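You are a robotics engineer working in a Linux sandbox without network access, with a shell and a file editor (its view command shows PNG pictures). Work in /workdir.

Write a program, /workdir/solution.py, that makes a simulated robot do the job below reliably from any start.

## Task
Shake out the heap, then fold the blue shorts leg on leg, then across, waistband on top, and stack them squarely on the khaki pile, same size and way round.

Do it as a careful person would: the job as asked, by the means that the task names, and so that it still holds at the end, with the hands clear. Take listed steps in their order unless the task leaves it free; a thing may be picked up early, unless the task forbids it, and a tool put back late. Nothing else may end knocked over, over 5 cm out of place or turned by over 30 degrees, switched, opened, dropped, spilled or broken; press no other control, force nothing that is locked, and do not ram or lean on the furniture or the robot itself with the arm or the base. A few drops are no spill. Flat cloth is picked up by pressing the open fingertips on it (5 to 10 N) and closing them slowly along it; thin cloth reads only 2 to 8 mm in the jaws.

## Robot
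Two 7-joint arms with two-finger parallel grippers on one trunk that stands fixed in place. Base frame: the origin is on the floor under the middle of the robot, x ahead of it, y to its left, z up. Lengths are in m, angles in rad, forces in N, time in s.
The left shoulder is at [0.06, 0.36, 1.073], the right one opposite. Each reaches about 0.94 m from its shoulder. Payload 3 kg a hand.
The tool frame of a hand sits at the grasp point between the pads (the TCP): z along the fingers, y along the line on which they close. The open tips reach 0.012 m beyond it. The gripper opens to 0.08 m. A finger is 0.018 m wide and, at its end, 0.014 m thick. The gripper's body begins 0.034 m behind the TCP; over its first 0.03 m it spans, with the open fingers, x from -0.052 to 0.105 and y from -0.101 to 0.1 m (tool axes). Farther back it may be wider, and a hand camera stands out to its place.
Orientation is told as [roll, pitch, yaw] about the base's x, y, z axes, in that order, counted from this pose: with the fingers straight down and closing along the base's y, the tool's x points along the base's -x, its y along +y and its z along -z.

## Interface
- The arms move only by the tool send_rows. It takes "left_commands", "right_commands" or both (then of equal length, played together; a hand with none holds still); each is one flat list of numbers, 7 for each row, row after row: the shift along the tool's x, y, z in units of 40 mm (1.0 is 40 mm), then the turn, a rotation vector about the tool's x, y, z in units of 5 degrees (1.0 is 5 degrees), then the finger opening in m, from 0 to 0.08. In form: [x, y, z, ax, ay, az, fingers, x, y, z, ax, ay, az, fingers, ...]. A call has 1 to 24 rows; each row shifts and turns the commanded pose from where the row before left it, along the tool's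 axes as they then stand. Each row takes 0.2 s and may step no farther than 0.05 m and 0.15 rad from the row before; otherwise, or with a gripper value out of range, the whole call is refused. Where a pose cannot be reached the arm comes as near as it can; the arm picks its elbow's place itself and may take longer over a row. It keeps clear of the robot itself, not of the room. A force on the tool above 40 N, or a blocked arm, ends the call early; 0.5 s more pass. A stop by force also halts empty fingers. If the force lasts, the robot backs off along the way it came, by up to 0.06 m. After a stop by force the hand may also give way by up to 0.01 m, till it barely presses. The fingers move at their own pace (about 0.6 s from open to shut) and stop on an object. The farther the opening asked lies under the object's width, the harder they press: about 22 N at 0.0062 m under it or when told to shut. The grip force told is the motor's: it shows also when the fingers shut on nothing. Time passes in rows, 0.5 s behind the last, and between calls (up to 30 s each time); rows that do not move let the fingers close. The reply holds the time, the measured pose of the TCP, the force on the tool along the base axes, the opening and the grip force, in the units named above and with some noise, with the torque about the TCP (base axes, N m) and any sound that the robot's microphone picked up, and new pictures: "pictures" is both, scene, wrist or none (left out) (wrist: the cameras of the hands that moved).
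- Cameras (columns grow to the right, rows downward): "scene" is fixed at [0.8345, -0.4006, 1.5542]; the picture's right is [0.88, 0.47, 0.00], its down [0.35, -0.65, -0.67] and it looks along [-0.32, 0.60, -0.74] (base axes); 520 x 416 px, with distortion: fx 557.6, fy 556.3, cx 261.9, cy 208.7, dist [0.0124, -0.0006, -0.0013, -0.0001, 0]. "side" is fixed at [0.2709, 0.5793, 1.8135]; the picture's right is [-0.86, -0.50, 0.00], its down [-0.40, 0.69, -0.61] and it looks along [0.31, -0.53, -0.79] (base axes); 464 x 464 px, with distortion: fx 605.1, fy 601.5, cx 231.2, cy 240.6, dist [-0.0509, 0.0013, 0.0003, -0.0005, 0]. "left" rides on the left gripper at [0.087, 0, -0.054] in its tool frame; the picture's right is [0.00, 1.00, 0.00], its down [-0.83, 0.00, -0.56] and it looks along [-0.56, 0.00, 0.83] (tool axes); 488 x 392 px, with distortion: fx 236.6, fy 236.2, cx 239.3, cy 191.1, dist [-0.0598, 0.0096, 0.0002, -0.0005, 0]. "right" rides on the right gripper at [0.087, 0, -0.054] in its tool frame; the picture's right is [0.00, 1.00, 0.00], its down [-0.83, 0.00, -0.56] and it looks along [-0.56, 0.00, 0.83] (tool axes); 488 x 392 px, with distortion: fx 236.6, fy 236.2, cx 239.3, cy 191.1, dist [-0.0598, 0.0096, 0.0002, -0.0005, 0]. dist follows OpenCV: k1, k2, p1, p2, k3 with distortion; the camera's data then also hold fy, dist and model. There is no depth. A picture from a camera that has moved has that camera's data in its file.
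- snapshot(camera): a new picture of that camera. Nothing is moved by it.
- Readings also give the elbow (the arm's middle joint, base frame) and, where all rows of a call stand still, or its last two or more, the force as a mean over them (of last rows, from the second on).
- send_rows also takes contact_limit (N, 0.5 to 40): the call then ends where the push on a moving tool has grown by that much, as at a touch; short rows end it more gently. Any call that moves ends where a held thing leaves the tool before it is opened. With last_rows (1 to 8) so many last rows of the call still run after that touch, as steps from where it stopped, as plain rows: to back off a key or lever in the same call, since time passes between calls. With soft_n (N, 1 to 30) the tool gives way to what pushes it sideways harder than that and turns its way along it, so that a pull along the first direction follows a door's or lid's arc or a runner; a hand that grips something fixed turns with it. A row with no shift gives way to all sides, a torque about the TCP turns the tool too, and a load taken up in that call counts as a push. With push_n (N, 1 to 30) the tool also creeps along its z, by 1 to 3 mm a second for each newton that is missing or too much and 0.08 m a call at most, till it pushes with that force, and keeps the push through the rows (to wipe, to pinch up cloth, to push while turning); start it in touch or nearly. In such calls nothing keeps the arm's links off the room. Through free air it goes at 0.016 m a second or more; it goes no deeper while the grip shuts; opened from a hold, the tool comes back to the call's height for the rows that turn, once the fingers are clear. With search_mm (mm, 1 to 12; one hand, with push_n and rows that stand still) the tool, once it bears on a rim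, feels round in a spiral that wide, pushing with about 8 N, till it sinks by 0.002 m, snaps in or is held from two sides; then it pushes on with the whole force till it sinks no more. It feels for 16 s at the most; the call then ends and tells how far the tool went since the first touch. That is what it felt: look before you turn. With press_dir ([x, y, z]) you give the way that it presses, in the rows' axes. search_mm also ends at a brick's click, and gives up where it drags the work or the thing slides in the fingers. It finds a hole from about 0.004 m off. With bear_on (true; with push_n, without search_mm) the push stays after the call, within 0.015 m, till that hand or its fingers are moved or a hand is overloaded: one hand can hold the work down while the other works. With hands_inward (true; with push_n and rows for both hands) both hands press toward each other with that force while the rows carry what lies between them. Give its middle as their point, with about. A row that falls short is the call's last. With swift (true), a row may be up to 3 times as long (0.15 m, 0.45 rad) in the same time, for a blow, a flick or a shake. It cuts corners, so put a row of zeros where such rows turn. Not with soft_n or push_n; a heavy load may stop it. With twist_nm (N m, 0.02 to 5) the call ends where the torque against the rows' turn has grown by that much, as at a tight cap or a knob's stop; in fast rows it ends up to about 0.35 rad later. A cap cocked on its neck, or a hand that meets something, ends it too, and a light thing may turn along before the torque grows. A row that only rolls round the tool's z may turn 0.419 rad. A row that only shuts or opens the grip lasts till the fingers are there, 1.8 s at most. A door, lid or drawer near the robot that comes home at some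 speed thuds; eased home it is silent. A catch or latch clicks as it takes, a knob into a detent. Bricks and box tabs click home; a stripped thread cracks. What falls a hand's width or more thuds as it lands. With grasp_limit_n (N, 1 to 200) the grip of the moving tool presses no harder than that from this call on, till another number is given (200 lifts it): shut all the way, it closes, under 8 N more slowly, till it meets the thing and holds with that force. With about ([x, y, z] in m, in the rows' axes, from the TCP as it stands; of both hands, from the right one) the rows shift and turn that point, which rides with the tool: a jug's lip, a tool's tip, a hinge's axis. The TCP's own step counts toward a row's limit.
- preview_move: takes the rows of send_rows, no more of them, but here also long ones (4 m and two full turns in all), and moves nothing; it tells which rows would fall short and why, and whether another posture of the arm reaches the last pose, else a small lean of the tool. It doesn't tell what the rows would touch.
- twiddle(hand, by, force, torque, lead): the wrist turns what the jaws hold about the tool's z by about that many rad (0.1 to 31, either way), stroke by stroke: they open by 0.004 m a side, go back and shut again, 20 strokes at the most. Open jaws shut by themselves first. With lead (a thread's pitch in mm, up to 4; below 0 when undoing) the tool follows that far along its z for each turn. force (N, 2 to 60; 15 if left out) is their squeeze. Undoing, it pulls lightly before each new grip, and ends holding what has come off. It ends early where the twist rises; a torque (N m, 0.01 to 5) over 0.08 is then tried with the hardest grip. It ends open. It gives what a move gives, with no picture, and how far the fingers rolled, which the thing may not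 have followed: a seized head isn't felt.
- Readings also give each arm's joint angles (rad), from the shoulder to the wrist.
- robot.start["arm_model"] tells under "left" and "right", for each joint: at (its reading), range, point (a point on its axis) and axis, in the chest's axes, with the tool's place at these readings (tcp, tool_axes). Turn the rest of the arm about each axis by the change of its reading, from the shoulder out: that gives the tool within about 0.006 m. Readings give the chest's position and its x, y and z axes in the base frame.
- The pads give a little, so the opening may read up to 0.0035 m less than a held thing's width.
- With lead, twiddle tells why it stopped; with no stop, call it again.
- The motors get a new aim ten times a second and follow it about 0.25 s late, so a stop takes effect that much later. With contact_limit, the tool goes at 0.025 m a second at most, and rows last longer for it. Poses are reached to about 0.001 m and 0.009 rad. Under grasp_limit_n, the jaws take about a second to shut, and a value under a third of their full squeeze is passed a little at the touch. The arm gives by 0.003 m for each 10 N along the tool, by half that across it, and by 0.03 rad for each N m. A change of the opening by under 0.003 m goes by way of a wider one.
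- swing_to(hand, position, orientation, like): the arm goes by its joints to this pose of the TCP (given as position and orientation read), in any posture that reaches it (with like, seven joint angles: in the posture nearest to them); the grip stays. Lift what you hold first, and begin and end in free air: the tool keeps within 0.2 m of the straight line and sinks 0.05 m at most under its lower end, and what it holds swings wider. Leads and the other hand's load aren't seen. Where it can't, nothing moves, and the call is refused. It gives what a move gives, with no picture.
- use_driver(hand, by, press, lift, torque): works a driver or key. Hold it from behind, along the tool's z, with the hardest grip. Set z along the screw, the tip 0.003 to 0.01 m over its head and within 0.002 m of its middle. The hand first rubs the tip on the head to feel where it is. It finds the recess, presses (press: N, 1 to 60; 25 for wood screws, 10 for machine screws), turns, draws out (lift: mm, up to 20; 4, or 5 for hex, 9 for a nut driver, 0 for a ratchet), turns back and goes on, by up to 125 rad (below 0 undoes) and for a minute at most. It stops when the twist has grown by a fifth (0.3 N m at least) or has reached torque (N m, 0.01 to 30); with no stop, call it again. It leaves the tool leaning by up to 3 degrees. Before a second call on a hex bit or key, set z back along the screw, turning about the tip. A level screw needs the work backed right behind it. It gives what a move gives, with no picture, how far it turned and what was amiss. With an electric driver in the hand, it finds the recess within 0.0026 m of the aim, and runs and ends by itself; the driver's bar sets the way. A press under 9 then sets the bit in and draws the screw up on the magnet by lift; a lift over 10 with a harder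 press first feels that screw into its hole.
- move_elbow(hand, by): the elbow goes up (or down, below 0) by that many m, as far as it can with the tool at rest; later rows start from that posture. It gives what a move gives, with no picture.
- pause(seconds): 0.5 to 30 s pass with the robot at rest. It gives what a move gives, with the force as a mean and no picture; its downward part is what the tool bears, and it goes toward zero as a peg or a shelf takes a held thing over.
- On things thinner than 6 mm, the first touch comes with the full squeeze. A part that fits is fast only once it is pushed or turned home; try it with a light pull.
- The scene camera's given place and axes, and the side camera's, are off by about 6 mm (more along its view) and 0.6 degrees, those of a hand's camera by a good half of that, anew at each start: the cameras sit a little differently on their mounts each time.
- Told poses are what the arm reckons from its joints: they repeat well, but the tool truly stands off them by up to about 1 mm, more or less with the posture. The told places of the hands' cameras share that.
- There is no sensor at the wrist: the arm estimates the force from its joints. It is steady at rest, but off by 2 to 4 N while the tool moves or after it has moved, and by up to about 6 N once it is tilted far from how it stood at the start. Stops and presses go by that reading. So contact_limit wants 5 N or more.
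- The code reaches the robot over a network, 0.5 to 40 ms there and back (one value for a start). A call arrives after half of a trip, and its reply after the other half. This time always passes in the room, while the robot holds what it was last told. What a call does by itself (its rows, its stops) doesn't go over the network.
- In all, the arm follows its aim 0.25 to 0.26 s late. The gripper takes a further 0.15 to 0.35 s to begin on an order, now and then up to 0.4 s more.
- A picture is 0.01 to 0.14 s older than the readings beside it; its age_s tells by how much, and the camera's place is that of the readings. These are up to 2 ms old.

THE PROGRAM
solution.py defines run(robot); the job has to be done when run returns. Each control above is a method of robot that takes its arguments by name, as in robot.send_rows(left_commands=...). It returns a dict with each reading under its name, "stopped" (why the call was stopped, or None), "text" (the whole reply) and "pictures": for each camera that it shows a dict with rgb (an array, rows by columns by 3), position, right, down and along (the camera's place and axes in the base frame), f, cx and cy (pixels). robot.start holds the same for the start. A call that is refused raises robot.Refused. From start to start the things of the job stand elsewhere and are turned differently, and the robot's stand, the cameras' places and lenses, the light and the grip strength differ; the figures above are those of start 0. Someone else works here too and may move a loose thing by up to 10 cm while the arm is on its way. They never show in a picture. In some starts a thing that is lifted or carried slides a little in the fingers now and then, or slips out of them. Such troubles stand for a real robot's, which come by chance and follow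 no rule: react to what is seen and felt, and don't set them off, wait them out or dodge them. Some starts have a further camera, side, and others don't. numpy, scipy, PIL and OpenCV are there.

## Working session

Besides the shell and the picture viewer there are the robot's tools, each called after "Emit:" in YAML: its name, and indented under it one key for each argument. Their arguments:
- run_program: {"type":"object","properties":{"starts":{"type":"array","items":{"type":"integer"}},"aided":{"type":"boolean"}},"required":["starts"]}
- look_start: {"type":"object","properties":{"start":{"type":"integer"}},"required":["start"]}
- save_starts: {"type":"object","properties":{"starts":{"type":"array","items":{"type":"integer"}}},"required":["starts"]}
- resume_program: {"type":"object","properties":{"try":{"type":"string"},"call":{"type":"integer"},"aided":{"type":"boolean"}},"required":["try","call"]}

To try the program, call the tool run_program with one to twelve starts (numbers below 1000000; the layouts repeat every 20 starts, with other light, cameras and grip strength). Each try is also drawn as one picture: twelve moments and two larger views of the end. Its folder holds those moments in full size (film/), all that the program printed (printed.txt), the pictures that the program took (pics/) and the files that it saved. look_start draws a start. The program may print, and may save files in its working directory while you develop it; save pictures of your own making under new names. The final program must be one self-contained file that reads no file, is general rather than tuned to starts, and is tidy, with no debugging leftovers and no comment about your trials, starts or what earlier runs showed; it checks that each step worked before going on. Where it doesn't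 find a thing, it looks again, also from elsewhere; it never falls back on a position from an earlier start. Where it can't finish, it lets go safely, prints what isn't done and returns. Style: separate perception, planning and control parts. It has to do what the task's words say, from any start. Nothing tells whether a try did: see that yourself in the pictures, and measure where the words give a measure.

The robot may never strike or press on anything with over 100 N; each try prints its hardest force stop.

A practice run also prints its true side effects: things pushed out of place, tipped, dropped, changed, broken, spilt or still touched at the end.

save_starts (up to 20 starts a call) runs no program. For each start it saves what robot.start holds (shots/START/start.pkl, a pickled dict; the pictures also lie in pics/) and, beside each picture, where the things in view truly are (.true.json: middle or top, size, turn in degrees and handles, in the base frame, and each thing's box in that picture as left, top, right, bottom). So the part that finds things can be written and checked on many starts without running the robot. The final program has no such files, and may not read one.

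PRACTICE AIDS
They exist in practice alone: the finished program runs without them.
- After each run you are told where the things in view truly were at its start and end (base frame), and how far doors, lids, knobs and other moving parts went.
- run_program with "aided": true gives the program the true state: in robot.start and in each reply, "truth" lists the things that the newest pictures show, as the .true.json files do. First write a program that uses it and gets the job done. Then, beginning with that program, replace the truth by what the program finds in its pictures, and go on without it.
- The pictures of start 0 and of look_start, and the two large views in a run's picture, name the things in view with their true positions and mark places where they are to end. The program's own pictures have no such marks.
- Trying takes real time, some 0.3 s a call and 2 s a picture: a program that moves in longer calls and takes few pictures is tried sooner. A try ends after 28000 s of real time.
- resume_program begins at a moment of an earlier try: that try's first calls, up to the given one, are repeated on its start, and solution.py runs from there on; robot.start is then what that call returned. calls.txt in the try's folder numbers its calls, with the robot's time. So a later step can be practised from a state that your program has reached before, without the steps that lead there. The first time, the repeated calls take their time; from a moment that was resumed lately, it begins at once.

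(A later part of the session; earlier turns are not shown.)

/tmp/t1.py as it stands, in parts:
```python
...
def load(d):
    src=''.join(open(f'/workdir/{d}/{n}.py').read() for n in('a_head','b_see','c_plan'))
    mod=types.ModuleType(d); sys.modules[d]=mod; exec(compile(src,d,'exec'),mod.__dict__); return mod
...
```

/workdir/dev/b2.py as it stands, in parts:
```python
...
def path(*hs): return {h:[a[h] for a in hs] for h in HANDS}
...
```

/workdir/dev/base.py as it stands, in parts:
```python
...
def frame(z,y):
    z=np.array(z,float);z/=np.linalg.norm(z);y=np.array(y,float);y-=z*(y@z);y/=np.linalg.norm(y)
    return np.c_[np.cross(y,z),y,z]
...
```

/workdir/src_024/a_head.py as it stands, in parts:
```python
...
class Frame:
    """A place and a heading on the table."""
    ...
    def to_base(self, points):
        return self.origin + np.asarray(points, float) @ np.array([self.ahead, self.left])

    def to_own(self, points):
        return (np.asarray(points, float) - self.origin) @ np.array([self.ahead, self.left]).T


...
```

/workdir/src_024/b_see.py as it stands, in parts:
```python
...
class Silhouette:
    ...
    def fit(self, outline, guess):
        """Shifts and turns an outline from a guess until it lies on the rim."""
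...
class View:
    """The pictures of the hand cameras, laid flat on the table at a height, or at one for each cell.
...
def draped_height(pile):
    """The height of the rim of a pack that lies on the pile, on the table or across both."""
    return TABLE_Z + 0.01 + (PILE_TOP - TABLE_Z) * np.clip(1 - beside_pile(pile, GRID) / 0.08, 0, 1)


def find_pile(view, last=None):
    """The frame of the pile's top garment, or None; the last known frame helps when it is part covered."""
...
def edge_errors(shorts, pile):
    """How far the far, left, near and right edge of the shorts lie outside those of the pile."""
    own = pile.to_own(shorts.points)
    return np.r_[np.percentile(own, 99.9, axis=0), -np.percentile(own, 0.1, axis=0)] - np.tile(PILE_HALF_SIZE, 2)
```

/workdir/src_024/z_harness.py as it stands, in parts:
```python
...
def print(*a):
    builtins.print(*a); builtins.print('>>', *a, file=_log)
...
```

```bash
cd /workdir; cat src/b_see.py; cat src/z_harness.py; cat dev/stop1.py; cat tools/mk.sh tools/ed.py; ls runs | tail -30
```

```text
# ======================================================================================
# Perception
# ======================================================================================

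CELL = 0.002
GRID_CORNER = np.array([0.18, -0.30])
GRID = np.stack(np.meshgrid(np.arange(420), np.arange(620), indexing="ij"), -1) * CELL + GRID_CORNER
ON_TABLE = (GRID[..., 0] > TABLE_NEAR + 0.015) & (GRID[..., 1] > TABLE_RIGHT + 0.015)
SPREAD_AREA = 0.175
BLUE_COLDNESS, KHAKI_COLDNESS = 0.35, 0.11
FINGERS_IN_PICTURE = np.array([[0, 392], [0, 360], [105, 245], [168, 245], [168, 325], [110, 362],
                               [375, 362], [312, 325], [312, 245], [380, 245], [488, 360], [488, 392]])


def project(picture, points):
    """The pixels of points in the base frame; points behind the camera land outside the picture."""
    axes = np.array([picture["right"], picture["down"], picture["along"]], float)
    local = (points - np.array(picture["position"])) @ axes.T
    depth = np.maximum(local[..., 2], 1e-6)
    x, y = np.clip(local[..., 0] / depth, -3, 3), np.clip(local[..., 1] / depth, -3, 3)
    k1, k2, p1, p2, k3 = picture.get("dist", [0.0] * 5)
    r2 = np.minimum(x * x + y * y, 4.0)
    radial = 1 + r2 * (k1 + r2 * (k2 + r2 * k3))
    u = picture["f"] * (x * radial + 2 * p1 * x * y + p2 * (r2 + 2 * x * x)) + picture["cx"]
    v = picture.get("fy", picture["f"]) * (y * radial + p1 * (r2 + 2 * y * y) + 2 * p2 * x * y) + picture["cy"]
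    return u.astype(np.float32), v.astype(np.float32)


def largest_patch(mask):
    """The connected part of a mask that covers most of the table, with its specks and small holes closed."""
    mask = cv2.morphologyEx(mask.astype(np.uint8), cv2.MORPH_OPEN, np.ones((3, 3), np.uint8))
    count, labels = cv2.connectedComponents(mask)
    sizes = np.bincount(labels[ON_TABLE], minlength=count + 1)[1:]
    if sizes.max() * CELL ** 2 < 0.001:
        return np.zeros(mask.shape, bool)
    patch = (labels == 1 + sizes.argmax()).astype(np.uint8)
    _, gaps = cv2.connectedComponents(1 - cv2.morphologyEx(patch, cv2.MORPH_CLOSE, np.ones((3, 3), np.uint8)))
    return (gaps == 0) | (np.bincount(gaps.ravel())[gaps] * CELL ** 2 < 0.002)


def sample(field, points, order=1):
    return map_coordinates(field, ((points - GRID_CORNER) / CELL).T, order=order, mode="nearest")


class Fit(NamedTuple):
    frame: Frame
    typical: float
    worst: float


class Silhouette:
    """What a thing covers, seen from above, and the part of the table about which nothing is known."""

    def __init__(self, mask, hidden):
        self.points = GRID[mask]
        self.area = len(self.points) * CELL ** 2
        inside = cv2.distanceTransform(mask.astype(np.uint8), cv2.DIST_L2, cv2.DIST_MASK_PRECISE)
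        outside = cv2.distanceTransform((~mask).astype(np.uint8), cv2.DIST_L2, cv2.DIST_MASK_PRECISE)
        self.distance = np.where(mask, 0.5 - inside, np.minimum(outside - 0.5, 500)) * CELL
        self.hidden = cv2.dilate(hidden.astype(np.uint8), np.ones((7, 7), np.uint8))
        self.rim = GRID[mask & (inside < 1.5) & (self.hidden == 0)]

    @property
    def middle(self):
        return self.points.mean(0)

    def tip(self, toward, near=None, within=0.07):
        """The point that lies farthest in a direction, of all points or of those near a place."""
        points = self.points
        if near is not None:
            points = points[np.linalg.norm(points - near, axis=1) < within]
        if not len(points):
            raise Setback("a corner of the shorts is not where their outline puts it")
        reach = points @ unit(toward)
        front = points[reach > reach.max() - 0.003]
        return front[np.linalg.norm(front - np.median(front, 0), axis=1).argmin()]

    def inward(self, point):
        """The direction from a point on the rim into the cloth around it."""
        return unit(self.points[np.linalg.norm(self.points - point, axis=1) < 0.06].mean(0) - point)

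    def cover(self, point, radius):
        """The share of a disc that is covered."""
        return np.sum(np.linalg.norm(self.points - point, axis=1) < radius) * CELL ** 2 / (np.pi * radius ** 2)

    def edge(self, start, toward):
        """Where a straight line from a point on the cloth leaves the cloth."""
        line = start + np.arange(0, 0.45, 0.001)[:, None] * unit(toward)
        return line[np.argmax(sample(self.distance, line) > 0)]

    def fit(self, outline, guess):
        """Shifts and turns an outline from a guess until it lies on the rim."""
        def placed(pose):
            return Frame(pose[:2], pose[2]).to_base(outline)

        pose = np.r_[guess.origin, guess.heading]
        for scale in (0.02, 0.004):
            shown = sample(self.hidden, placed(pose), order=0) == 0
            if shown.mean() < 0.3:
                return Fit(guess, np.inf, np.inf)
            pose = least_squares(lambda p: sample(self.distance, placed(p)[shown]), pose, loss="cauchy",
                                 f_scale=scale, x_scale=[0.01, 0.01, 0.05], max_nfev=30).x
        misses = np.abs(sample(self.distance, placed(pose)[shown]))
        return Fit(Frame(pose[:2], wrap(pose[2])), misses.mean(), misses.max())

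    def fit_whole(self, shape, headings):
        """The best fit of a closed shape; cloth outside the shape counts as a miss too."""
        outline = along_outline(shape)
        polygon = np.float32(shape)
        moments = cv2.moments(polygon)
        middle = np.array([moments["m10"], moments["m01"]]) / moments["m00"]
        guesses = [Frame(Frame(self.middle, heading).to_base(-middle), heading) for heading in headings]
        best = min((self.fit(outline, guess) for guess in guesses), key=lambda fit: fit.typical)
        beyond = [-cv2.pointPolygonTest(polygon, (float(x), float(y)), True)
                  for x, y in best.frame.to_own(self.rim[::3])]
        return best._replace(worst=max([best.worst] + beyond))


class View:
    """The pictures of the hand cameras, laid flat on the table at a height, or at one for each cell.

    Colour is told by how much colder it is than the wood of the table, which cancels a camera's cast.
    """

    def __init__(self, pictures, height=TABLE_Z + 0.004):
        plane = np.dstack([GRID, np.broadcast_to(height, GRID.shape[:2])])
        nearest = np.full(GRID.shape[:2], np.inf)
        self.coldness = np.zeros(GRID.shape[:2], np.float32)
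        for picture in pictures:
            rgb = cv2.GaussianBlur(picture["rgb"].astype(np.float32), (0, 0), 0.8)
            clear = cv2.fillPoly(np.ones(rgb.shape[:2], np.uint8), [FINGERS_IN_PICTURE], 0)
            u, v = project(picture, plane)
            shown = cv2.remap(clear, u, v, cv2.INTER_NEAREST) > 0
            if not (shown & ON_TABLE).any():
                continue
            warmth = cv2.remap((rgb[..., 0] - rgb[..., 2]) / (rgb[..., 0] + rgb[..., 2] + 10), u, v,
                               cv2.INTER_LINEAR, borderMode=cv2.BORDER_REPLICATE)
            distance = np.linalg.norm(plane - np.array(picture["position"]), axis=-1)
            better = shown & (distance < nearest)
            self.coldness[better] = np.percentile(warmth[shown & ON_TABLE], 80) - warmth[better]
            nearest[better] = distance[better]
        self.seen = np.isfinite(nearest)
        self.blue = largest_patch(self.coldness > BLUE_COLDNESS)
        self.shorts = Silhouette(self.blue, ~self.seen)

    def pile(self):
        hidden = ~self.seen | (cv2.dilate(self.blue.astype(np.uint8), np.ones((5, 5), np.uint8)) > 0)
        return Silhouette(largest_patch(ON_TABLE & ~hidden & (self.coldness > KHAKI_COLDNESS)), hidden)


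def beside_pile(pile, points):
    """How far points are from the pile's footprint; zero on it."""
    return np.linalg.norm(np.maximum(np.abs(pile.to_own(points)) - PILE_HALF_SIZE, 0), axis=-1)


def draped_height(pile):
    """The height of the rim of a pack that lies on the pile, on the table or across both."""
    return TABLE_Z + 0.01 + (PILE_TOP - TABLE_Z) * np.clip(1 - beside_pile(pile, GRID) / 0.08, 0, 1)


def find_pile(view, last=None):
    """The frame of the pile's top garment, or None; the last known frame helps when it is part covered."""
    pile = view.pile()
    if pile.area < 0.015:
        return None
    if last is not None and pile.area < 0.055:
        fit = pile.fit(along_outline(FOLDED_SHAPE), last)
    else:
        fit = pile.fit_whole(FOLDED_SHAPE, np.radians(np.arange(-180, 180, 30)))
    return fit.frame if fit.typical < 0.008 else None


def find_flat(shorts, leeway):
    """The frame of shorts that lie spread out with the waistband away from the robot, or None."""
    if shorts.area < SPREAD_AREA:
        return None
    fit = shorts.fit_whole(FLAT_SHAPE, [0.0])
    return fit.frame if fit.typical < 0.007 * leeway and fit.worst < 0.028 * leeway else None


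def is_tucked(shorts):
    """Whether spread shorts lack so much of their length that the waistband must be folded over."""
    middle = shorts.middle
    return shorts.edge(middle + 0.1 * X_AXIS, X_AXIS)[0] - shorts.tip(-X_AXIS)[0] < 0.44


def find_half(shorts):
    """The frame of shorts that lie leg on leg, or None."""
    if not 0.085 < shorts.area < 0.135:
        return None
    fit = shorts.fit_whole(HALF_SHAPE, [0.0])
    return fit.frame if fit.typical < 0.008 and fit.worst < 0.045 else None


def find_pack(shorts):
    """The frame of shorts that are folded like those on the pile, or None."""
    if not 0.05 < shorts.area < 0.095:
        return None
    fit = shorts.fit_whole(FOLDED_SHAPE, np.radians([-20, 0, 20]))
    return fit.frame if fit.typical < 0.012 and fit.worst < 0.04 else None


def find_waistband(shorts, facing):
    """The left and right end of a bare waistband on the side of the shorts that faces that way, or None."""
    for turn, spread in np.radians([(0, 30), (12, 30), (-12, 30), (0, 18), (12, 18), (-12, 18)]):
        ends = sorted((shorts.tip(direction(facing + turn + side * spread)) for side in (1, -1)), key=lambda end: -end[1])
        chord = np.linspace(*ends, 40)
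        straight = np.abs(sample(shorts.distance, chord)).max() < 0.028
        pointed = all(shorts.cover(end, 0.045) < 0.44 for end in ends)
        if straight and pointed and 0.30 < np.linalg.norm(ends[0] - ends[1]) < 0.41:
            return ends
    return None


def find_diagonal(shorts):
    """The left and right hem corner of shorts that were laid down by a hem and a waist corner, or None.

    The free hem corner then lies nearest to the robot, more than a side seam's length from the held one.
    """
    near = shorts.tip(-X_AXIS)
    left, right = (shorts.tip(direction(side * np.radians(55))) for side in (1, -1))
    corners = max((left, near), (near, right), key=lambda pair: np.linalg.norm(pair[0] - pair[1]))
    return corners if shorts.area > 0.08 and np.linalg.norm(corners[0] - corners[1]) > 0.53 else None


def edge_errors(shorts, pile):
    """How far the far, left, near and right edge of the shorts lie outside those of the pile."""
    own = pile.to_own(shorts.points)
    return np.r_[np.percentile(own, 99.9, axis=0), -np.percentile(own, 0.1, axis=0)] - np.tile(PILE_HALF_SIZE, 2)




# ---- development harness ----
import time, pickle, builtins
_log = open('log.txt', 'a', buffering=1)
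_state = dict(n=0, k=0, T=None, K=None)
def print(*a):
    builtins.print(*a); builtins.print('>>', *a, file=_log)
class _Spy:
    def __init__(s, r):
        s._r = r; s.start = r.start; s.Refused = r.Refused; s._note(r.start)
    def _note(s, o):
        for t in o.get('truth', []):
            if 'blue' in t['name']:
                if t != _state['T']: builtins.print('   T', t['own_corners'], 'neck', t['neck'], 'open', t['lies_open'], 'top', t['top_z'], file=_log)
                _state['T'] = t
            elif 'khaki' in t['name'] and t['centre'][2] > 0.766: _state['K'] = t
    def __getattr__(s, name):
        def f(**kw):
            t = time.time(); _state['n'] += 1
            L = getattr(s._r, name)(**kw)
            if name != 'snapshot':
                nr = len(kw.get('left_commands', kw.get('right_commands', []))) // 7
                builtins.print(f"#{_state['n']} {name[:4]} {nr}r real {time.time()-t:.0f} t {L['clock']} L{L['left_position']} g{L['left_finger_gap']} F{L['left_wrist_force']} R{L['right_position']} g{L['right_finger_gap']} F{L['right_wrist_force']}", file=_log)
                builtins.print('   q', L['left_joint angles'], L['right_joint angles'], file=_log)
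                for l in L['text'].split('\n'):
                    if not l.startswith(('left', 'right', 'chest', 'clock', 'taken', 'stops so')): builtins.print('    |', l[:300], file=_log)
            s._note(L)
            return L
        return f
_pictures = Arms.pictures
def _pics(self, hands):
    out = _pictures(self, hands); _state['k'] += 1
    pickle.dump(dict(pics=dict(zip(hands, out)), truth=_state['T'], khaki=_state['K'], call=_state['n']), open(f"k{_state['k']:02d}_{_state['step']}.pkl", 'wb'))
    builtins.print('KEEP', _state['k'], _state['step'], 'after call', _state['n'], file=_log)
    return out
Arms.pictures = _pics
def _wrap(name):
    f = getattr(Job, name)
    def g(self, *a, **k):
        _state['step'] = name.replace('_', '') + (self.stage.name if name == 'assess' else ''); builtins.print('STEP', name, 'after call', _state['n'], 't', self.arms.reading['clock'], file=_log)
        if name != 'assess': builtins.print('step', name, round(self.arms.reading['clock']))
        if _STOP(name, self): raise Lost('dev stop')
        return f(self, *a, **k)
    g.__name__ = name; setattr(Job, name, g)
for _n in ('assess', 'pick_up', 'shake_out', 'spread_by_hems', 'spread_by_waistband', 'fold_legs', 'fold_across', 'fetch_pile', 'check_stack', 'return_pile', 'move_aside'): _wrap(_n)
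_jrun = Job.run
def _jr(self):
    if self.arms.reading['clock'] > 1 and _RESUME: _RESUME(self)
    return _jrun(self)
Job.run = _jr
_RESUME = None
_run = run
def run(robot):
    _run(_Spy(robot))
_STOP = lambda name, job: False
def _STOP(name, job):
    t = job.arms.reading['clock']
    if name == 'check_stack': _state['stacked'] = True
    if name in ('pick_up', 'spread_by_waistband', 'spread_by_hems') and _state.get('stacked'): return True
    return t > dict(pick_up=200, shake_out=220, spread_by_hems=260, spread_by_waistband=290, fold_legs=320, fold_across=350).get(name, 1e9)
#!/bin/bash
# mk.sh [pure | python lines appended after the harness]
cd /workdir/src; cat a_head.py b_see.py c_plan.py d_ctl.py e_job.py > ../solution.py
if [ "$1" != pure ]; then cat z_harness.py >> ../solution.py; for l in "$@"; do echo "$l" >> ../solution.py; done; fi
python -m py_compile ../solution.py && wc -l ../solution.py
def sub(path, old, new, count=1):
    t=open(path).read(); assert old in t, (path, old[:60]); open(path,'w').write(t.replace(old,new,count))
def between(path, a, b, new):
    t=open(path).read(); i=t.index(a); j=t.index(b,i) if b else len(t); open(path,'w').write(t[:i]+new+t[j:])
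A,B,C,D,E=[f'/workdir/src/{n}.py' for n in('a_head','b_see','c_plan','d_ctl','e_job')]
022_start48
022_start49
022_start50
022_start51
022_start52
022_start53
023_start54
023_start55
023_start56
023_start57
023_start58
023_start59
023_start60
023_start61
023_start62
023_start63
023_start64
023_start65
024_start66
024_start67
024_start68
024_start69
024_start70
024_start71
024_start72
024_start73
024_start74
024_start75
024_start76
024_start77
```

```bash
cd /workdir; cat tools/hw.py; python tools/hw.py 'runs/023_*' 'runs/024_*' 2>&1 | tail -40; cat tools/pk.py; python tools/pk.py '024_*/k*checkstack*' 2>&1 | tail -30
```

```text
import sys,re; sys.path.insert(0,'/workdir/tools')
from cls import *
I=lambda a: ' '.join(f'{x*1000:4.0f}' for x in np.ravel(a))
for r in [r for a in sys.argv[1:] for r in sorted(glob.glob('/workdir/runs/'+a))]:
    cs=sorted(glob.glob(r+'/k*checkstack*'))
    if not cs: continue
    cs=cs[0]; n=int(cs.split('/')[-1][1:3])
    d=pickle.load(open(glob.glob(r+f'/k{n-1:02d}*')[0],'rb')); sh=s.View(list(d['pics'].values())).shorts; H=s.find_half(sh); t=d['truth']
    own=H.to_own(np.array(t['own_corners']+[t['neck']])[:,:2])
    far=[H.to_own(sh.edge(H.to_base([-0.1,y]),H.ahead))[0] for y in (-0.02,-0.09,-0.16)]
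    e=pickle.load(open(cs,'rb')); k=e['khaki']; P=s.Frame(np.array(k['centre'][:2]),np.radians(k['yaw']+90)); T=e['truth']; o=P.to_own(np.array(T['own_corners']+[T['neck']])[:,:2])
    k0=d['khaki']; P0=s.Frame(np.array(k0['centre'][:2]),np.radians(k0['yaw']+90))
    E=s.find_pile(s.View([d['pics']['left']],s.PILE_TOP)); 
    pv=s.View([e['pics']['left']],s.draped_height(P)).shorts
    pf=[P.to_own(pv.edge(P.to_base([0,y]),P.ahead))[0] for y in (0.13,0.06,0.0)]; pn=[P.to_own(pv.edge(P.to_base([0,y]),-P.ahead))[0] for y in (0.11,0.0,-0.09)]
    L=open(r+'/log.txt').read(); seg=L[L.index('STEP fold_across'):L.index('STEP check_stack')]
    g=re.findall(r' g([\d.]+) F.*? g([\d.]+)',seg)
    print(r[-11:],'pile est',I(P0.to_own(E.origin)),f'{np.degrees(E.heading-P0.heading):4.1f} moved',I(P0.to_own(P.origin)),'| half far',I(far),'w',I(own[2:,0]),'| pack far',I(pf),'near',I(pn),'w',I(o[2:,0]),'gaps',g[-4],g[-2])
import sys; sys.path.insert(0,'/workdir/tools')
from cls import *
for f in [f for a in sys.argv[1:] for f in sorted(glob.glob('/workdir/runs/'+a))]:
    d=pickle.load(open(f,'rb')); k=d['khaki']; t=d['truth']
    if not k or t["centre"][1]<0.3: continue
    P=s.Frame(np.array(k['centre'][:2]),np.radians(k['yaw']+90))
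    pts=P.to_own(np.array(t['corners']+t['own_corners']+[t['neck']])[:,:2])
    e=np.r_[pts.max(0),-pts.min(0)]-np.tile([.139,.1585],2)
    sh=s.View(list(d['pics'].values()),s.draped_height(P)).shorts; v=s.edge_errors(sh,P)
    I=lambda a: ' '.join(f'{x*1000:4.0f}' for x in a)
    print(f[18:-4].ljust(24),'true',I(e),'|',I(e[:2]+e[2:]),' seen',I(v),'|',I(v[:2]+v[2:]),' top',t['top_z'],' corners',(P.to_own(np.array(t['corners'])[:,:2])*1000).round().astype(int).tolist())
start66/k09_checkstack   true   -6   -9  -13    9 |  -20   -1  seen   -3   -9    6   14 |    3    5  top 0.824  corners [[-123, -140], [56, -167], [121, 149], [-126, 144]]
start67/k10_checkstack   true    1  -10  -15    3 |  -14   -7  seen    6    1   -1   -6 |    5   -5  top 0.823  corners [[-116, -133], [52, -162], [139, 148], [-124, 145]]
start68/k11_checkstack   true   14    9  -20  -19 |   -6   -9  seen    3   16  -11  -30 |   -8  -13  top 0.818  corners [[-119, -102], [84, -136], [132, 168], [-117, 161]]
start69/k09_checkstack   true   -9  -14   -6   -7 |  -15  -21  seen   -2   -8   -0  -10 |   -3  -18  top 0.821  corners [[-133, -114], [45, -150], [130, 143], [-124, 144]]
start70/k09_checkstack   true   -5    6   -1   -1 |   -7    5  seen   -4    1    4   -1 |   -0   -0  top 0.822  corners [[-138, -114], [53, -158], [129, 165], [-132, 149]]
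start71/k11_checkstack   true   15    6   -6    1 |    9    7  seen   12    9    5   -0 |   18    8  top 0.818  corners [[-124, -125], [41, -160], [124, 164], [-133, 140]]
start72/k09_checkstack   true   -6   -8  -18   16 |  -24    8  seen   -2  -11    6   11 |    4   -0  top 0.82  corners [[-117, -155], [35, -174], [133, 151], [-121, 142]]
start73/k10_checkstack   true   -2    4   -6    2 |   -8    6  seen    5    6    3    9 |    8   15  top 0.82  corners [[-133, -107], [44, -160], [135, 163], [-129, 144]]
start75/k10_checkstack   true    8   -5  -19    8 |  -10    3  seen   27   -7   -8   13 |   19    6  top 0.819  corners [[-102, -146], [62, -164], [147, 153], [-120, 144]]
start76/k09_checkstack   true   -8   -1  -12    5 |  -19    4  seen   -1   -9   -3    0 |   -3   -8  top 0.83  corners [[-127, -128], [68, -164], [129, 157], [-123, 133]]
start77/k10_checkstack   true   16    1   -9    3 |    7    5  seen   31   10    2   -5 |   33    5  top 0.816  corners [[-130, -117], [37, -162], [155, 142], [-112, 160]]
```

```bash
cd /workdir; python tools/hw.py '023_*' '024_*' 2>&1 | tail -40; python tools/pk.py '023_*/k*checkstack*' 2>&1 | tail -30; cat tools/hv.py
```

```text
023_start54 pile est    1   -6 -0.0 moved    0    0 | half far    6    3   -6 w  -48  -44 -103 | pack far  134  127  122 near -135 -139 -138 w  115   91  130 gaps ('0.0088', '0.0068') ('0.0086', '0.0064')
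023_start55 pile est    6   -7  0.1 moved    0    0 | half far   13    6   14 w   -6  -18    3 | pack far  168  156  149 near -122 -131 -131 w  148  129  149 gaps ('0.0067', '0.0084') ('0.0067', '0.0079')
023_start56 pile est    2  -11  0.3 moved    0    0 | half far   20   10   19 w  -20   -5    4 | pack far    0  123  129 near -137 -141 -139 w  125  125  126 gaps ('0.0081', '0.0081') ('0.0081', '0.0074')
023_start57 pile est    1   -7 -0.2 moved    0    0 | half far    0   -4   16 w   -4   -3   -9 | pack far  126  125  137 near -139 -143 -139 w  134  129  125 gaps ('0.0073', '0.007') ('0.0073', '0.007')
023_start58 pile est    4   -3  0.3 moved    0    0 | half far   20    6    4 w   -8   -8    4 | pack far  142  135  133 near -135 -139 -135 w  130  126  131 gaps ('0.0072', '0.008') ('0.0072', '0.0072')
023_start59 pile est   -2   -5  0.2 moved    0    0 | half far   22   16   12 w   -8    3    7 | pack far  126  116  128 near -145 -144 -144 w  127  135  130 gaps ('0.0084', '0.0084') ('0.008', '0.008')
023_start60 pile est    0   -5 -0.3 moved    0    0 | half far   -5  -12   -9 w  -29   -9  -14 | pack far  128  127  133 near -140 -146 -145 w  134  134  118 gaps ('0.009', '0.007') ('0.0068', '0.0068')
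023_start61 pile est   -3   -3 -0.6 moved    0    0 | half far   18    6   15 w    6   -7   -0 | pack far  128  123  121 near -147 -152 -151 w  134  121  125 gaps ('0.0062', '0.0073') ('0.0062', '0.007')
023_start62 pile est    1   -8 -0.2 moved    0    0 | half far    9   -1   13 w   -3    9    4 | pack far  143  136  150 near -135 -143 -144 w  132  150  139 gaps ('0.007', '0.007') ('0.007', '0.0066')
023_start63 pile est   -0   -8 -0.2 moved    0    0 | half far   10    6   19 w   -9   -4   -8 | pack far  125  125  133 near -143 -145 -147 w  130  137  118 gaps ('0.0075', '0.008') ('0.0075', '0.0077')
023_start64 pile est    5   -6  0.8 moved    0    0 | half far    5    4   18 w    2   -3   -0 | pack far  155  150  153 near -125 -131 -129 w  142  148  145 gaps ('0.0072', '0.0096') ('0.0072', '0.0086')
023_start65 pile est   -4   -7  0.5 moved    0    0 | half far    2   -2    9 w  -13   -5   -6 | pack far  128  125  129 near -148 -147 -145 w  129  140  133 gaps ('0.0077', '0.0079') ('0.0076', '0.0063')
024_start66 pile est    1   -4  0.0 moved    0    0 | half far   13    3   18 w   -2   -4   -1 | pack far  128  129  137 near -140 -145 -147 w  121  133  121 gaps ('0.0085', '0.0099') ('0.0085', '0.0092')
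024_start67 pile est    2    4 -0.3 moved    0    0 | half far   15    1   12 w    6  -12    8 | pack far  146  141  146 near -129 -136 -140 w  139  140  140 gaps ('0.0053', '0.0068') ('0.005', '0.0062')
024_start68 pile est    7    0  0.2 moved    0    0 | half far    9   -4    4 w  -16    4    1 | pack far  136  144  145 near -125 -127 -122 w  126  153  132 gaps ('0.0086', '0.0077') ('0.0085', '0.0068')
024_start69 pile est    3   -2 -1.0 moved    0    0 | half far   11    1   16 w   -2   -0   -0 | pack far  136  133  137 near -132 -135 -141 w  130  127  129 gaps ('0.0076', '0.0076') ('0.0076', '0.0074')
024_start70 pile est    2   -5 -0.5 moved    0    0 | half far   21    9   23 w   -8   -3    6 | pack far  133  137  136 near -139 -142 -141 w  134  131  129 gaps ('0.0073', '0.0085') ('0.0073', '0.0055')
024_start71 pile est   -2   -0  1.0 moved    0    0 | half far   21   14   22 w   20    6    9 | pack far  121  136  153 near -141 -145 -144 w  154  129  125 gaps ('0.0077', '0.0067') ('0.0072', '0.0067')
024_start72 pile est    0   -9 -0.1 moved    0    0 | half far    9    3    1 w   -7   -2   11 | pack far  130  137  137 near -135 -144 -147 w  131  124  133 gaps ('0.0084', '0.0067') ('0.0085', '0.0066')
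024_start73 pile est    2   -6  0.8 moved    0    0 | half far    2   -1   14 w    3    4   -4 | pack far  134  136  146 near -136 -140 -140 w  134  137  134 gaps ('0.0066', '0.0063') ('0.0063', '0.0059')
024_start75 pile est    6    1 -0.3 moved    0    0 | half far   15    0    5 w   -3   -4   11 | pack far  162  167  164 near -127 -130 -133 w  142  133  147 gaps ('0.0073', '0.0069') ('0.0071', '0.0069')
024_start76 pile est    3   -8  0.6 moved    0    0 | half far   23    6   15 w  -21   -2    7 | pack far  132  135  141 near -130 -137 -137 w  131  126  129 gaps ('0.0072', '0.0071') ('0.007', '0.0067')
024_start77 pile est    4    6 -1.2 moved    0    0 | half far    8    2    5 w   -9  -10    9 | pack far  165  157  156 near -128 -138 -141 w  139  126  155 gaps ('0.012', '0.0074') ('0.012', '0.0074')
start54/k11_checkstack   true   -9   -8   -8   -9 |  -18  -17  seen   -9  -10   -1  -10 |  -10  -20  top 0.825  corners [[-131, -121], [61, -149], [129, 150], [-121, 141]]
start55/k12_checkstack   true   12  -14  -12  -21 |    0  -35  seen   27  -12   -9  -13 |   18  -26  top 0.821  corners [[-127, -121], [72, -137], [151, 145], [-116, 145]]
start56/k09_checkstack   true  -12  -14   -2   -6 |  -14  -20  seen  -11  -26    0    3 |  -11  -23  top 0.818  corners [[-135, -140], [63, -153], [127, 144], [-137, 127]]
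start57/k14_checkstack   true   -5   -7   -8  -11 |  -13  -18  seen   -3  -12    3   -7 |   -0  -19  top 0.819  corners [[-121, -135], [77, -121], [124, 151], [-131, 140]]
start58/k12_checkstack   true   -8  -16   -5    2 |  -13  -14  seen   -1  -17   -1    3 |   -2  -14  top 0.817  corners [[-134, -131], [59, -161], [131, 142], [-133, 138]]
start59/k10_checkstack   true   -4  -21    0  -13 |   -4  -34  seen  -12  -19    6   -7 |   -6  -26  top 0.822  corners [[-127, -135], [75, -140], [130, 138], [-139, 131]]
start60/k09_checkstack   true   -5  -10   -7  -17 |  -11  -26  seen   -2  -14    6   -6 |    4  -20  top 0.822  corners [[-132, -127], [54, -142], [122, 149], [-121, 140]]
start61/k10_checkstack   true   -5  -10   -4   -2 |   -9  -13  seen  -15   -8   13   -6 |   -2  -15  top 0.82  corners [[-135, -126], [59, -156], [127, 148], [-131, 148]]
start62/k09_checkstack   true   11  -17   -3   -1 |    7  -17  seen   11  -20    4    7 |   15  -12  top 0.818  corners [[-136, -146], [58, -158], [138, 142], [-127, 137]]
start63/k09_checkstack   true   -2   -9   -4    9 |   -7    0  seen   -4  -13    6   19 |    2    7  top 0.824  corners [[-124, -143], [57, -167], [120, 150], [-135, 134]]
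start64/k08_checkstack   true    9  -16  -12  -11 |   -3  -27  seen   13  -15   -8   -5 |    5  -20  top 0.816  corners [[-127, -130], [55, -148], [147, 143], [-127, 130]]
start65/k09_checkstack   true    1  -19   -8   -4 |   -7  -23  seen  -11  -20    9   -1 |   -2  -21  top 0.817  corners [[-131, -140], [66, -154], [133, 140], [-131, 139]]
import sys; sys.path.insert(0,'/workdir/tools')
from kv import *
mode=sys.argv[1]; cols=int(sys.argv[2]); fs=[f for a in sys.argv[3:] for f in sorted(glob.glob('/workdir/runs/'+a))]
ims=[]
for f in fs:
    if mode=='half': ims.append(show(f,x0=0.27,x1=0.87,y0=-0.22,y1=0.22,res=0.0012))
    else:
        d=pickle.load(open(f,'rb')); k=d['khaki']; c=k['centre'] if k else (0.52,0.45)
        im=show(f,z=0.795,x0=c[0]-0.21,x1=c[0]+0.21,y0=c[1]-0.21,y1=c[1]+0.21,res=0.001)
        if k:
            h=np.radians(k['yaw']+90); R=np.array([[np.cos(h),np.sin(h)],[-np.sin(h),np.cos(h)]])
            q=np.array([[.139,.1585],[-.139,.1585],[-.139,-.1585],[.139,-.1585]])@R
            cv2.polylines(im,[np.int32(np.c_[210-q[:,1]*1000,210-q[:,0]*1000])],True,(0,255,255),1)
        ims.append(im)
h,w=ims[0].shape[:2]
mont(ims,'/workdir/view/a.png',cols,w,h)
```

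```bash
cd /workdir; cat tools/cls.py | head -20; cat > tools/rg.py <<'EOF'
import sys,re; sys.path.insert(0,'/workdir/tools')
from cls import *
I=lambda a: ' '.join(f'{x*1000:4.0f}' for x in np.ravel(a))
rows=[]
for r in [r for a in sys.argv[1:] for r in sorted(glob.glob('/workdir/runs/'+a))]:
    cs=sorted(glob.glob(r+'/k*checkstack*'))
    if not cs: continue
    cs=cs[0]; n=int(cs.split('/')[-1][1:3])
    d=pickle.load(open(glob.glob(r+f'/k{n-1:02d}*')[0],'rb'))
    k0=d['khaki']; P0=s.Frame(np.array(k0['centre'][:2]),np.radians(k0['yaw']+90))
    E=s.find_pile(s.View([d['pics']['left']],s.PILE_TOP)); eL=E.origin-P0.origin
    sl=s.View([d['pics']['left']]).shorts; sr=s.View([d['pics']['right']]).shorts
    f=sl.fit(sr.rim,s.Frame(np.zeros(2),0.0)); dl=f.frame.to_base(sr.middle)-sr.middle  # left minus right
    eR=eL-dl
    e=pickle.load(open(cs,'rb')); k=e['khaki']; P=s.Frame(np.array(k['centre'][:2]),np.radians(k['yaw']+90)); T=e['truth']
    pts=P.to_own(np.array(T['corners']+T['own_corners']+[T['neck']])[:,:2]); tr=np.r_[pts.max(0),-pts.min(0)]-np.tile([.139,.1585],2)
    v=s.edge_errors(s.View(list(e['pics'].values()),s.draped_height(P)).shorts,s.Frame(P.origin+eL,P.heading))
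    eLp=P0.to_own(E.origin)
    print(r[-11:],'eL',I(eLp),'L-R',I(dl),f'{np.degrees(f.frame.heading):4.1f} {f.typical*1000:.1f}','eR',I(eR),'true',I(tr),'seen',I(v))
    rows.append(np.r_[eLp,eR,r[-11:-8]=='024',tr,v])
A=np.array(rows); X=np.c_[A[:,:4]*1000,A[:,4],np.ones(len(A))]
for j,nm in enumerate('tfar tleft tnear tright sfar sleft snear sright'.split()):
    y=A[:,5+j]*1000; cols=[0,2,4,5] if j%2==0 else [1,3,4,5]
    c=np.linalg.lstsq(X[:,cols],y,rcond=None)[0]; c0=np.linalg.lstsq(X[:,4:],y,rcond=None)[0]
    print(nm,'coef',c.round(1),'sd',(y-X[:,4:]@c0).std().round(1),'->',(y-X[:,cols]@c).std().round(1))
EOF
python tools/rg.py '023_*' '024_*'
```

```text
import sys,glob,pickle,numpy as np
sys.path.insert(0,'/workdir')
import types; s=types.ModuleType('sol'); sys.modules['sol']=s
exec(''.join(open(f'/workdir/src/{n}.py').read() for n in('a_head','b_see','c_plan','d_ctl','e_job')),s.__dict__)
if __name__=='__main__':
  for f in [f for a in sys.argv[1:] for f in sorted(glob.glob('/workdir/runs/'+a))]:
    d=pickle.load(open(f,'rb')); sh=s.View(list(d['pics'].values())).shorts
    if not sh.area: continue
    T=np.array(d['truth']['own_corners'])[:,:2] if d['truth'] else None
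    def who(ps):
        if ps is None: return None
        return [f"{np.linalg.norm(T-p,axis=1).argmin()}:{np.linalg.norm(T-p,axis=1).min()*100:.0f}" if T is not None else p.round(2).tolist() for p in ps]
    fl=sh.fit_whole(s.FLAT_SHAPE,[0.0]) if sh.area>0.16 else None; hf=sh.fit_whole(s.HALF_SHAPE,[0.0]) if 0.085<sh.area<0.135 else None
    print(f[14:-4],f'A{sh.area:.3f}','far',who(s.find_waistband(sh,0)),'near',who(s.find_waistband(sh,np.pi)),'diag',who(s.find_diagonal(sh)),'tip',who([sh.tip(-s.X_AXIS)]),
      *(f'{n} {x.typical*1000:.1f}/{x.worst*1000:.0f} {x.frame.origin.round(3)} {np.degrees(x.frame.heading):.0f}' for n,x in (('flat',fl),('half',hf)) if x and x.typical<0.02))
023_start54 eL    1   -6 L-R    3   -9 -1.6 5.0 eR   -3    2 true   -9   -8   -8   -9 seen  -10   -3   -0  -16
023_start55 eL    6   -7 L-R   -1   -1 -0.4 6.7 eR    5   -7 true   12  -14  -12  -21 seen   21   -5   -3  -20
023_start56 eL    2  -11 L-R   -2    1 -1.1 2.4 eR    1  -12 true  -12  -14   -2   -6 seen  -13  -15    2   -8
023_start57 eL    1   -7 L-R   -1    1 -0.6 7.1 eR    1   -8 true   -5   -7   -8  -11 seen   -5   -5    4  -14
023_start58 eL    4   -3 L-R   -0   -9 -1.4 7.5 eR    3    6 true   -8  -16   -5    2 seen   -5  -14    3    1
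023_start59 eL   -2   -5 L-R   -4    0 -1.2 2.8 eR    1   -5 true   -4  -21    0  -13 seen  -10  -14    4  -12
023_start60 eL    0   -5 L-R   -5   -9  0.0 3.3 eR    4    5 true   -5  -10   -7  -17 seen   -3   -9    6  -11
023_start61 eL   -3   -3 L-R   -8    1 -1.5 2.7 eR    4   -3 true   -5  -10   -4   -2 seen  -12   -5   10  -10
023_start62 eL    1   -8 L-R    1  -14 -2.9 5.9 eR   -1    6 true   11  -17   -3   -1 seen   10  -12    5   -1
023_start63 eL   -0   -8 L-R   -8  -15 -1.4 4.4 eR    6    8 true   -2   -9   -4    9 seen   -4   -5    6   12
023_start64 eL    5   -6 L-R    8   -5 -1.6 5.0 eR   -5   -2 true    9  -16  -12  -11 seen    8   -8   -3  -11
023_start65 eL   -4   -7 L-R   -3   -1 -0.9 4.2 eR   -3   -5 true    1  -19   -8   -4 seen   -7  -12    5   -9
024_start66 eL    1   -4 L-R   -6  -16 -0.6 3.8 eR    7   12 true   -6   -9  -13    9 seen   -5   -5    8   10
024_start67 eL    2    4 L-R   -0    3 -0.9 1.6 eR    3    1 true    1  -10  -15    3 seen    4   -3    1   -2
024_start68 eL    7    0 L-R    2    7  0.4 2.1 eR    4   -8 true   14    9  -20  -19 seen   -4   16   -5  -29
024_start69 eL    3   -2 L-R    1  -11 -0.2 1.7 eR    2    9 true   -9  -14   -6   -7 seen   -6   -6    3  -12
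024_start70 eL    2   -5 L-R   -3   -4 -0.5 2.4 eR    3   -1 true   -5    6   -1   -1 seen   -6    6    5   -6
024_start71 eL   -2   -0 L-R    4   -2  0.4 1.3 eR   -6    2 true   15    6   -6    1 seen   14    9    3   -0
024_start72 eL    0   -9 L-R    2   -1 -0.0 2.2 eR   -3   -7 true   -6   -8  -18   16 seen   -2   -2    6    2
024_start73 eL    2   -6 L-R   -1   -4  0.7 2.1 eR    1   -2 true   -2    4   -6    2 seen    3   12    4    3
024_start75 eL    6    1 L-R    1  -19  0.5 4.6 eR    4   18 true    8   -5  -19    8 seen   21   -8   -2   14
024_start76 eL    3   -8 L-R   -3   -6 -0.5 1.8 eR    4   -2 true   -8   -1  -12    5 seen   -3   -1    0   -7
024_start77 eL    4    6 L-R    3    0 -0.6 1.7 eR    2    5 true   16    1   -9    3 seen   28    4    5    1
tfar coef [ 1.2 -0.7  1.8 -1.7] sd 8.5 -> 7.8
tleft coef [  0.2  -0.3  11.5 -12.4] sd 6.0 -> 5.8
tnear coef [-0.9  0.1 -4.  -5.5] sd 4.8 -> 4.3
tright coef [ -0.9   0.6  10.6 -11.8] sd 8.3 -> 7.1
sfar coef [ 1.8 -0.7  4.3 -3.3] sd 10.5 -> 9.3
sleft coef [ 0.4 -0.4 10.9 -7.2] sd 6.0 -> 5.4
snear coef [-1.1  0.4  0.9  3.8] sd 3.6 -> 2.2
sright coef [ -0.8   1.    5.6 -12.2] sd 9.7 -> 7.0
```

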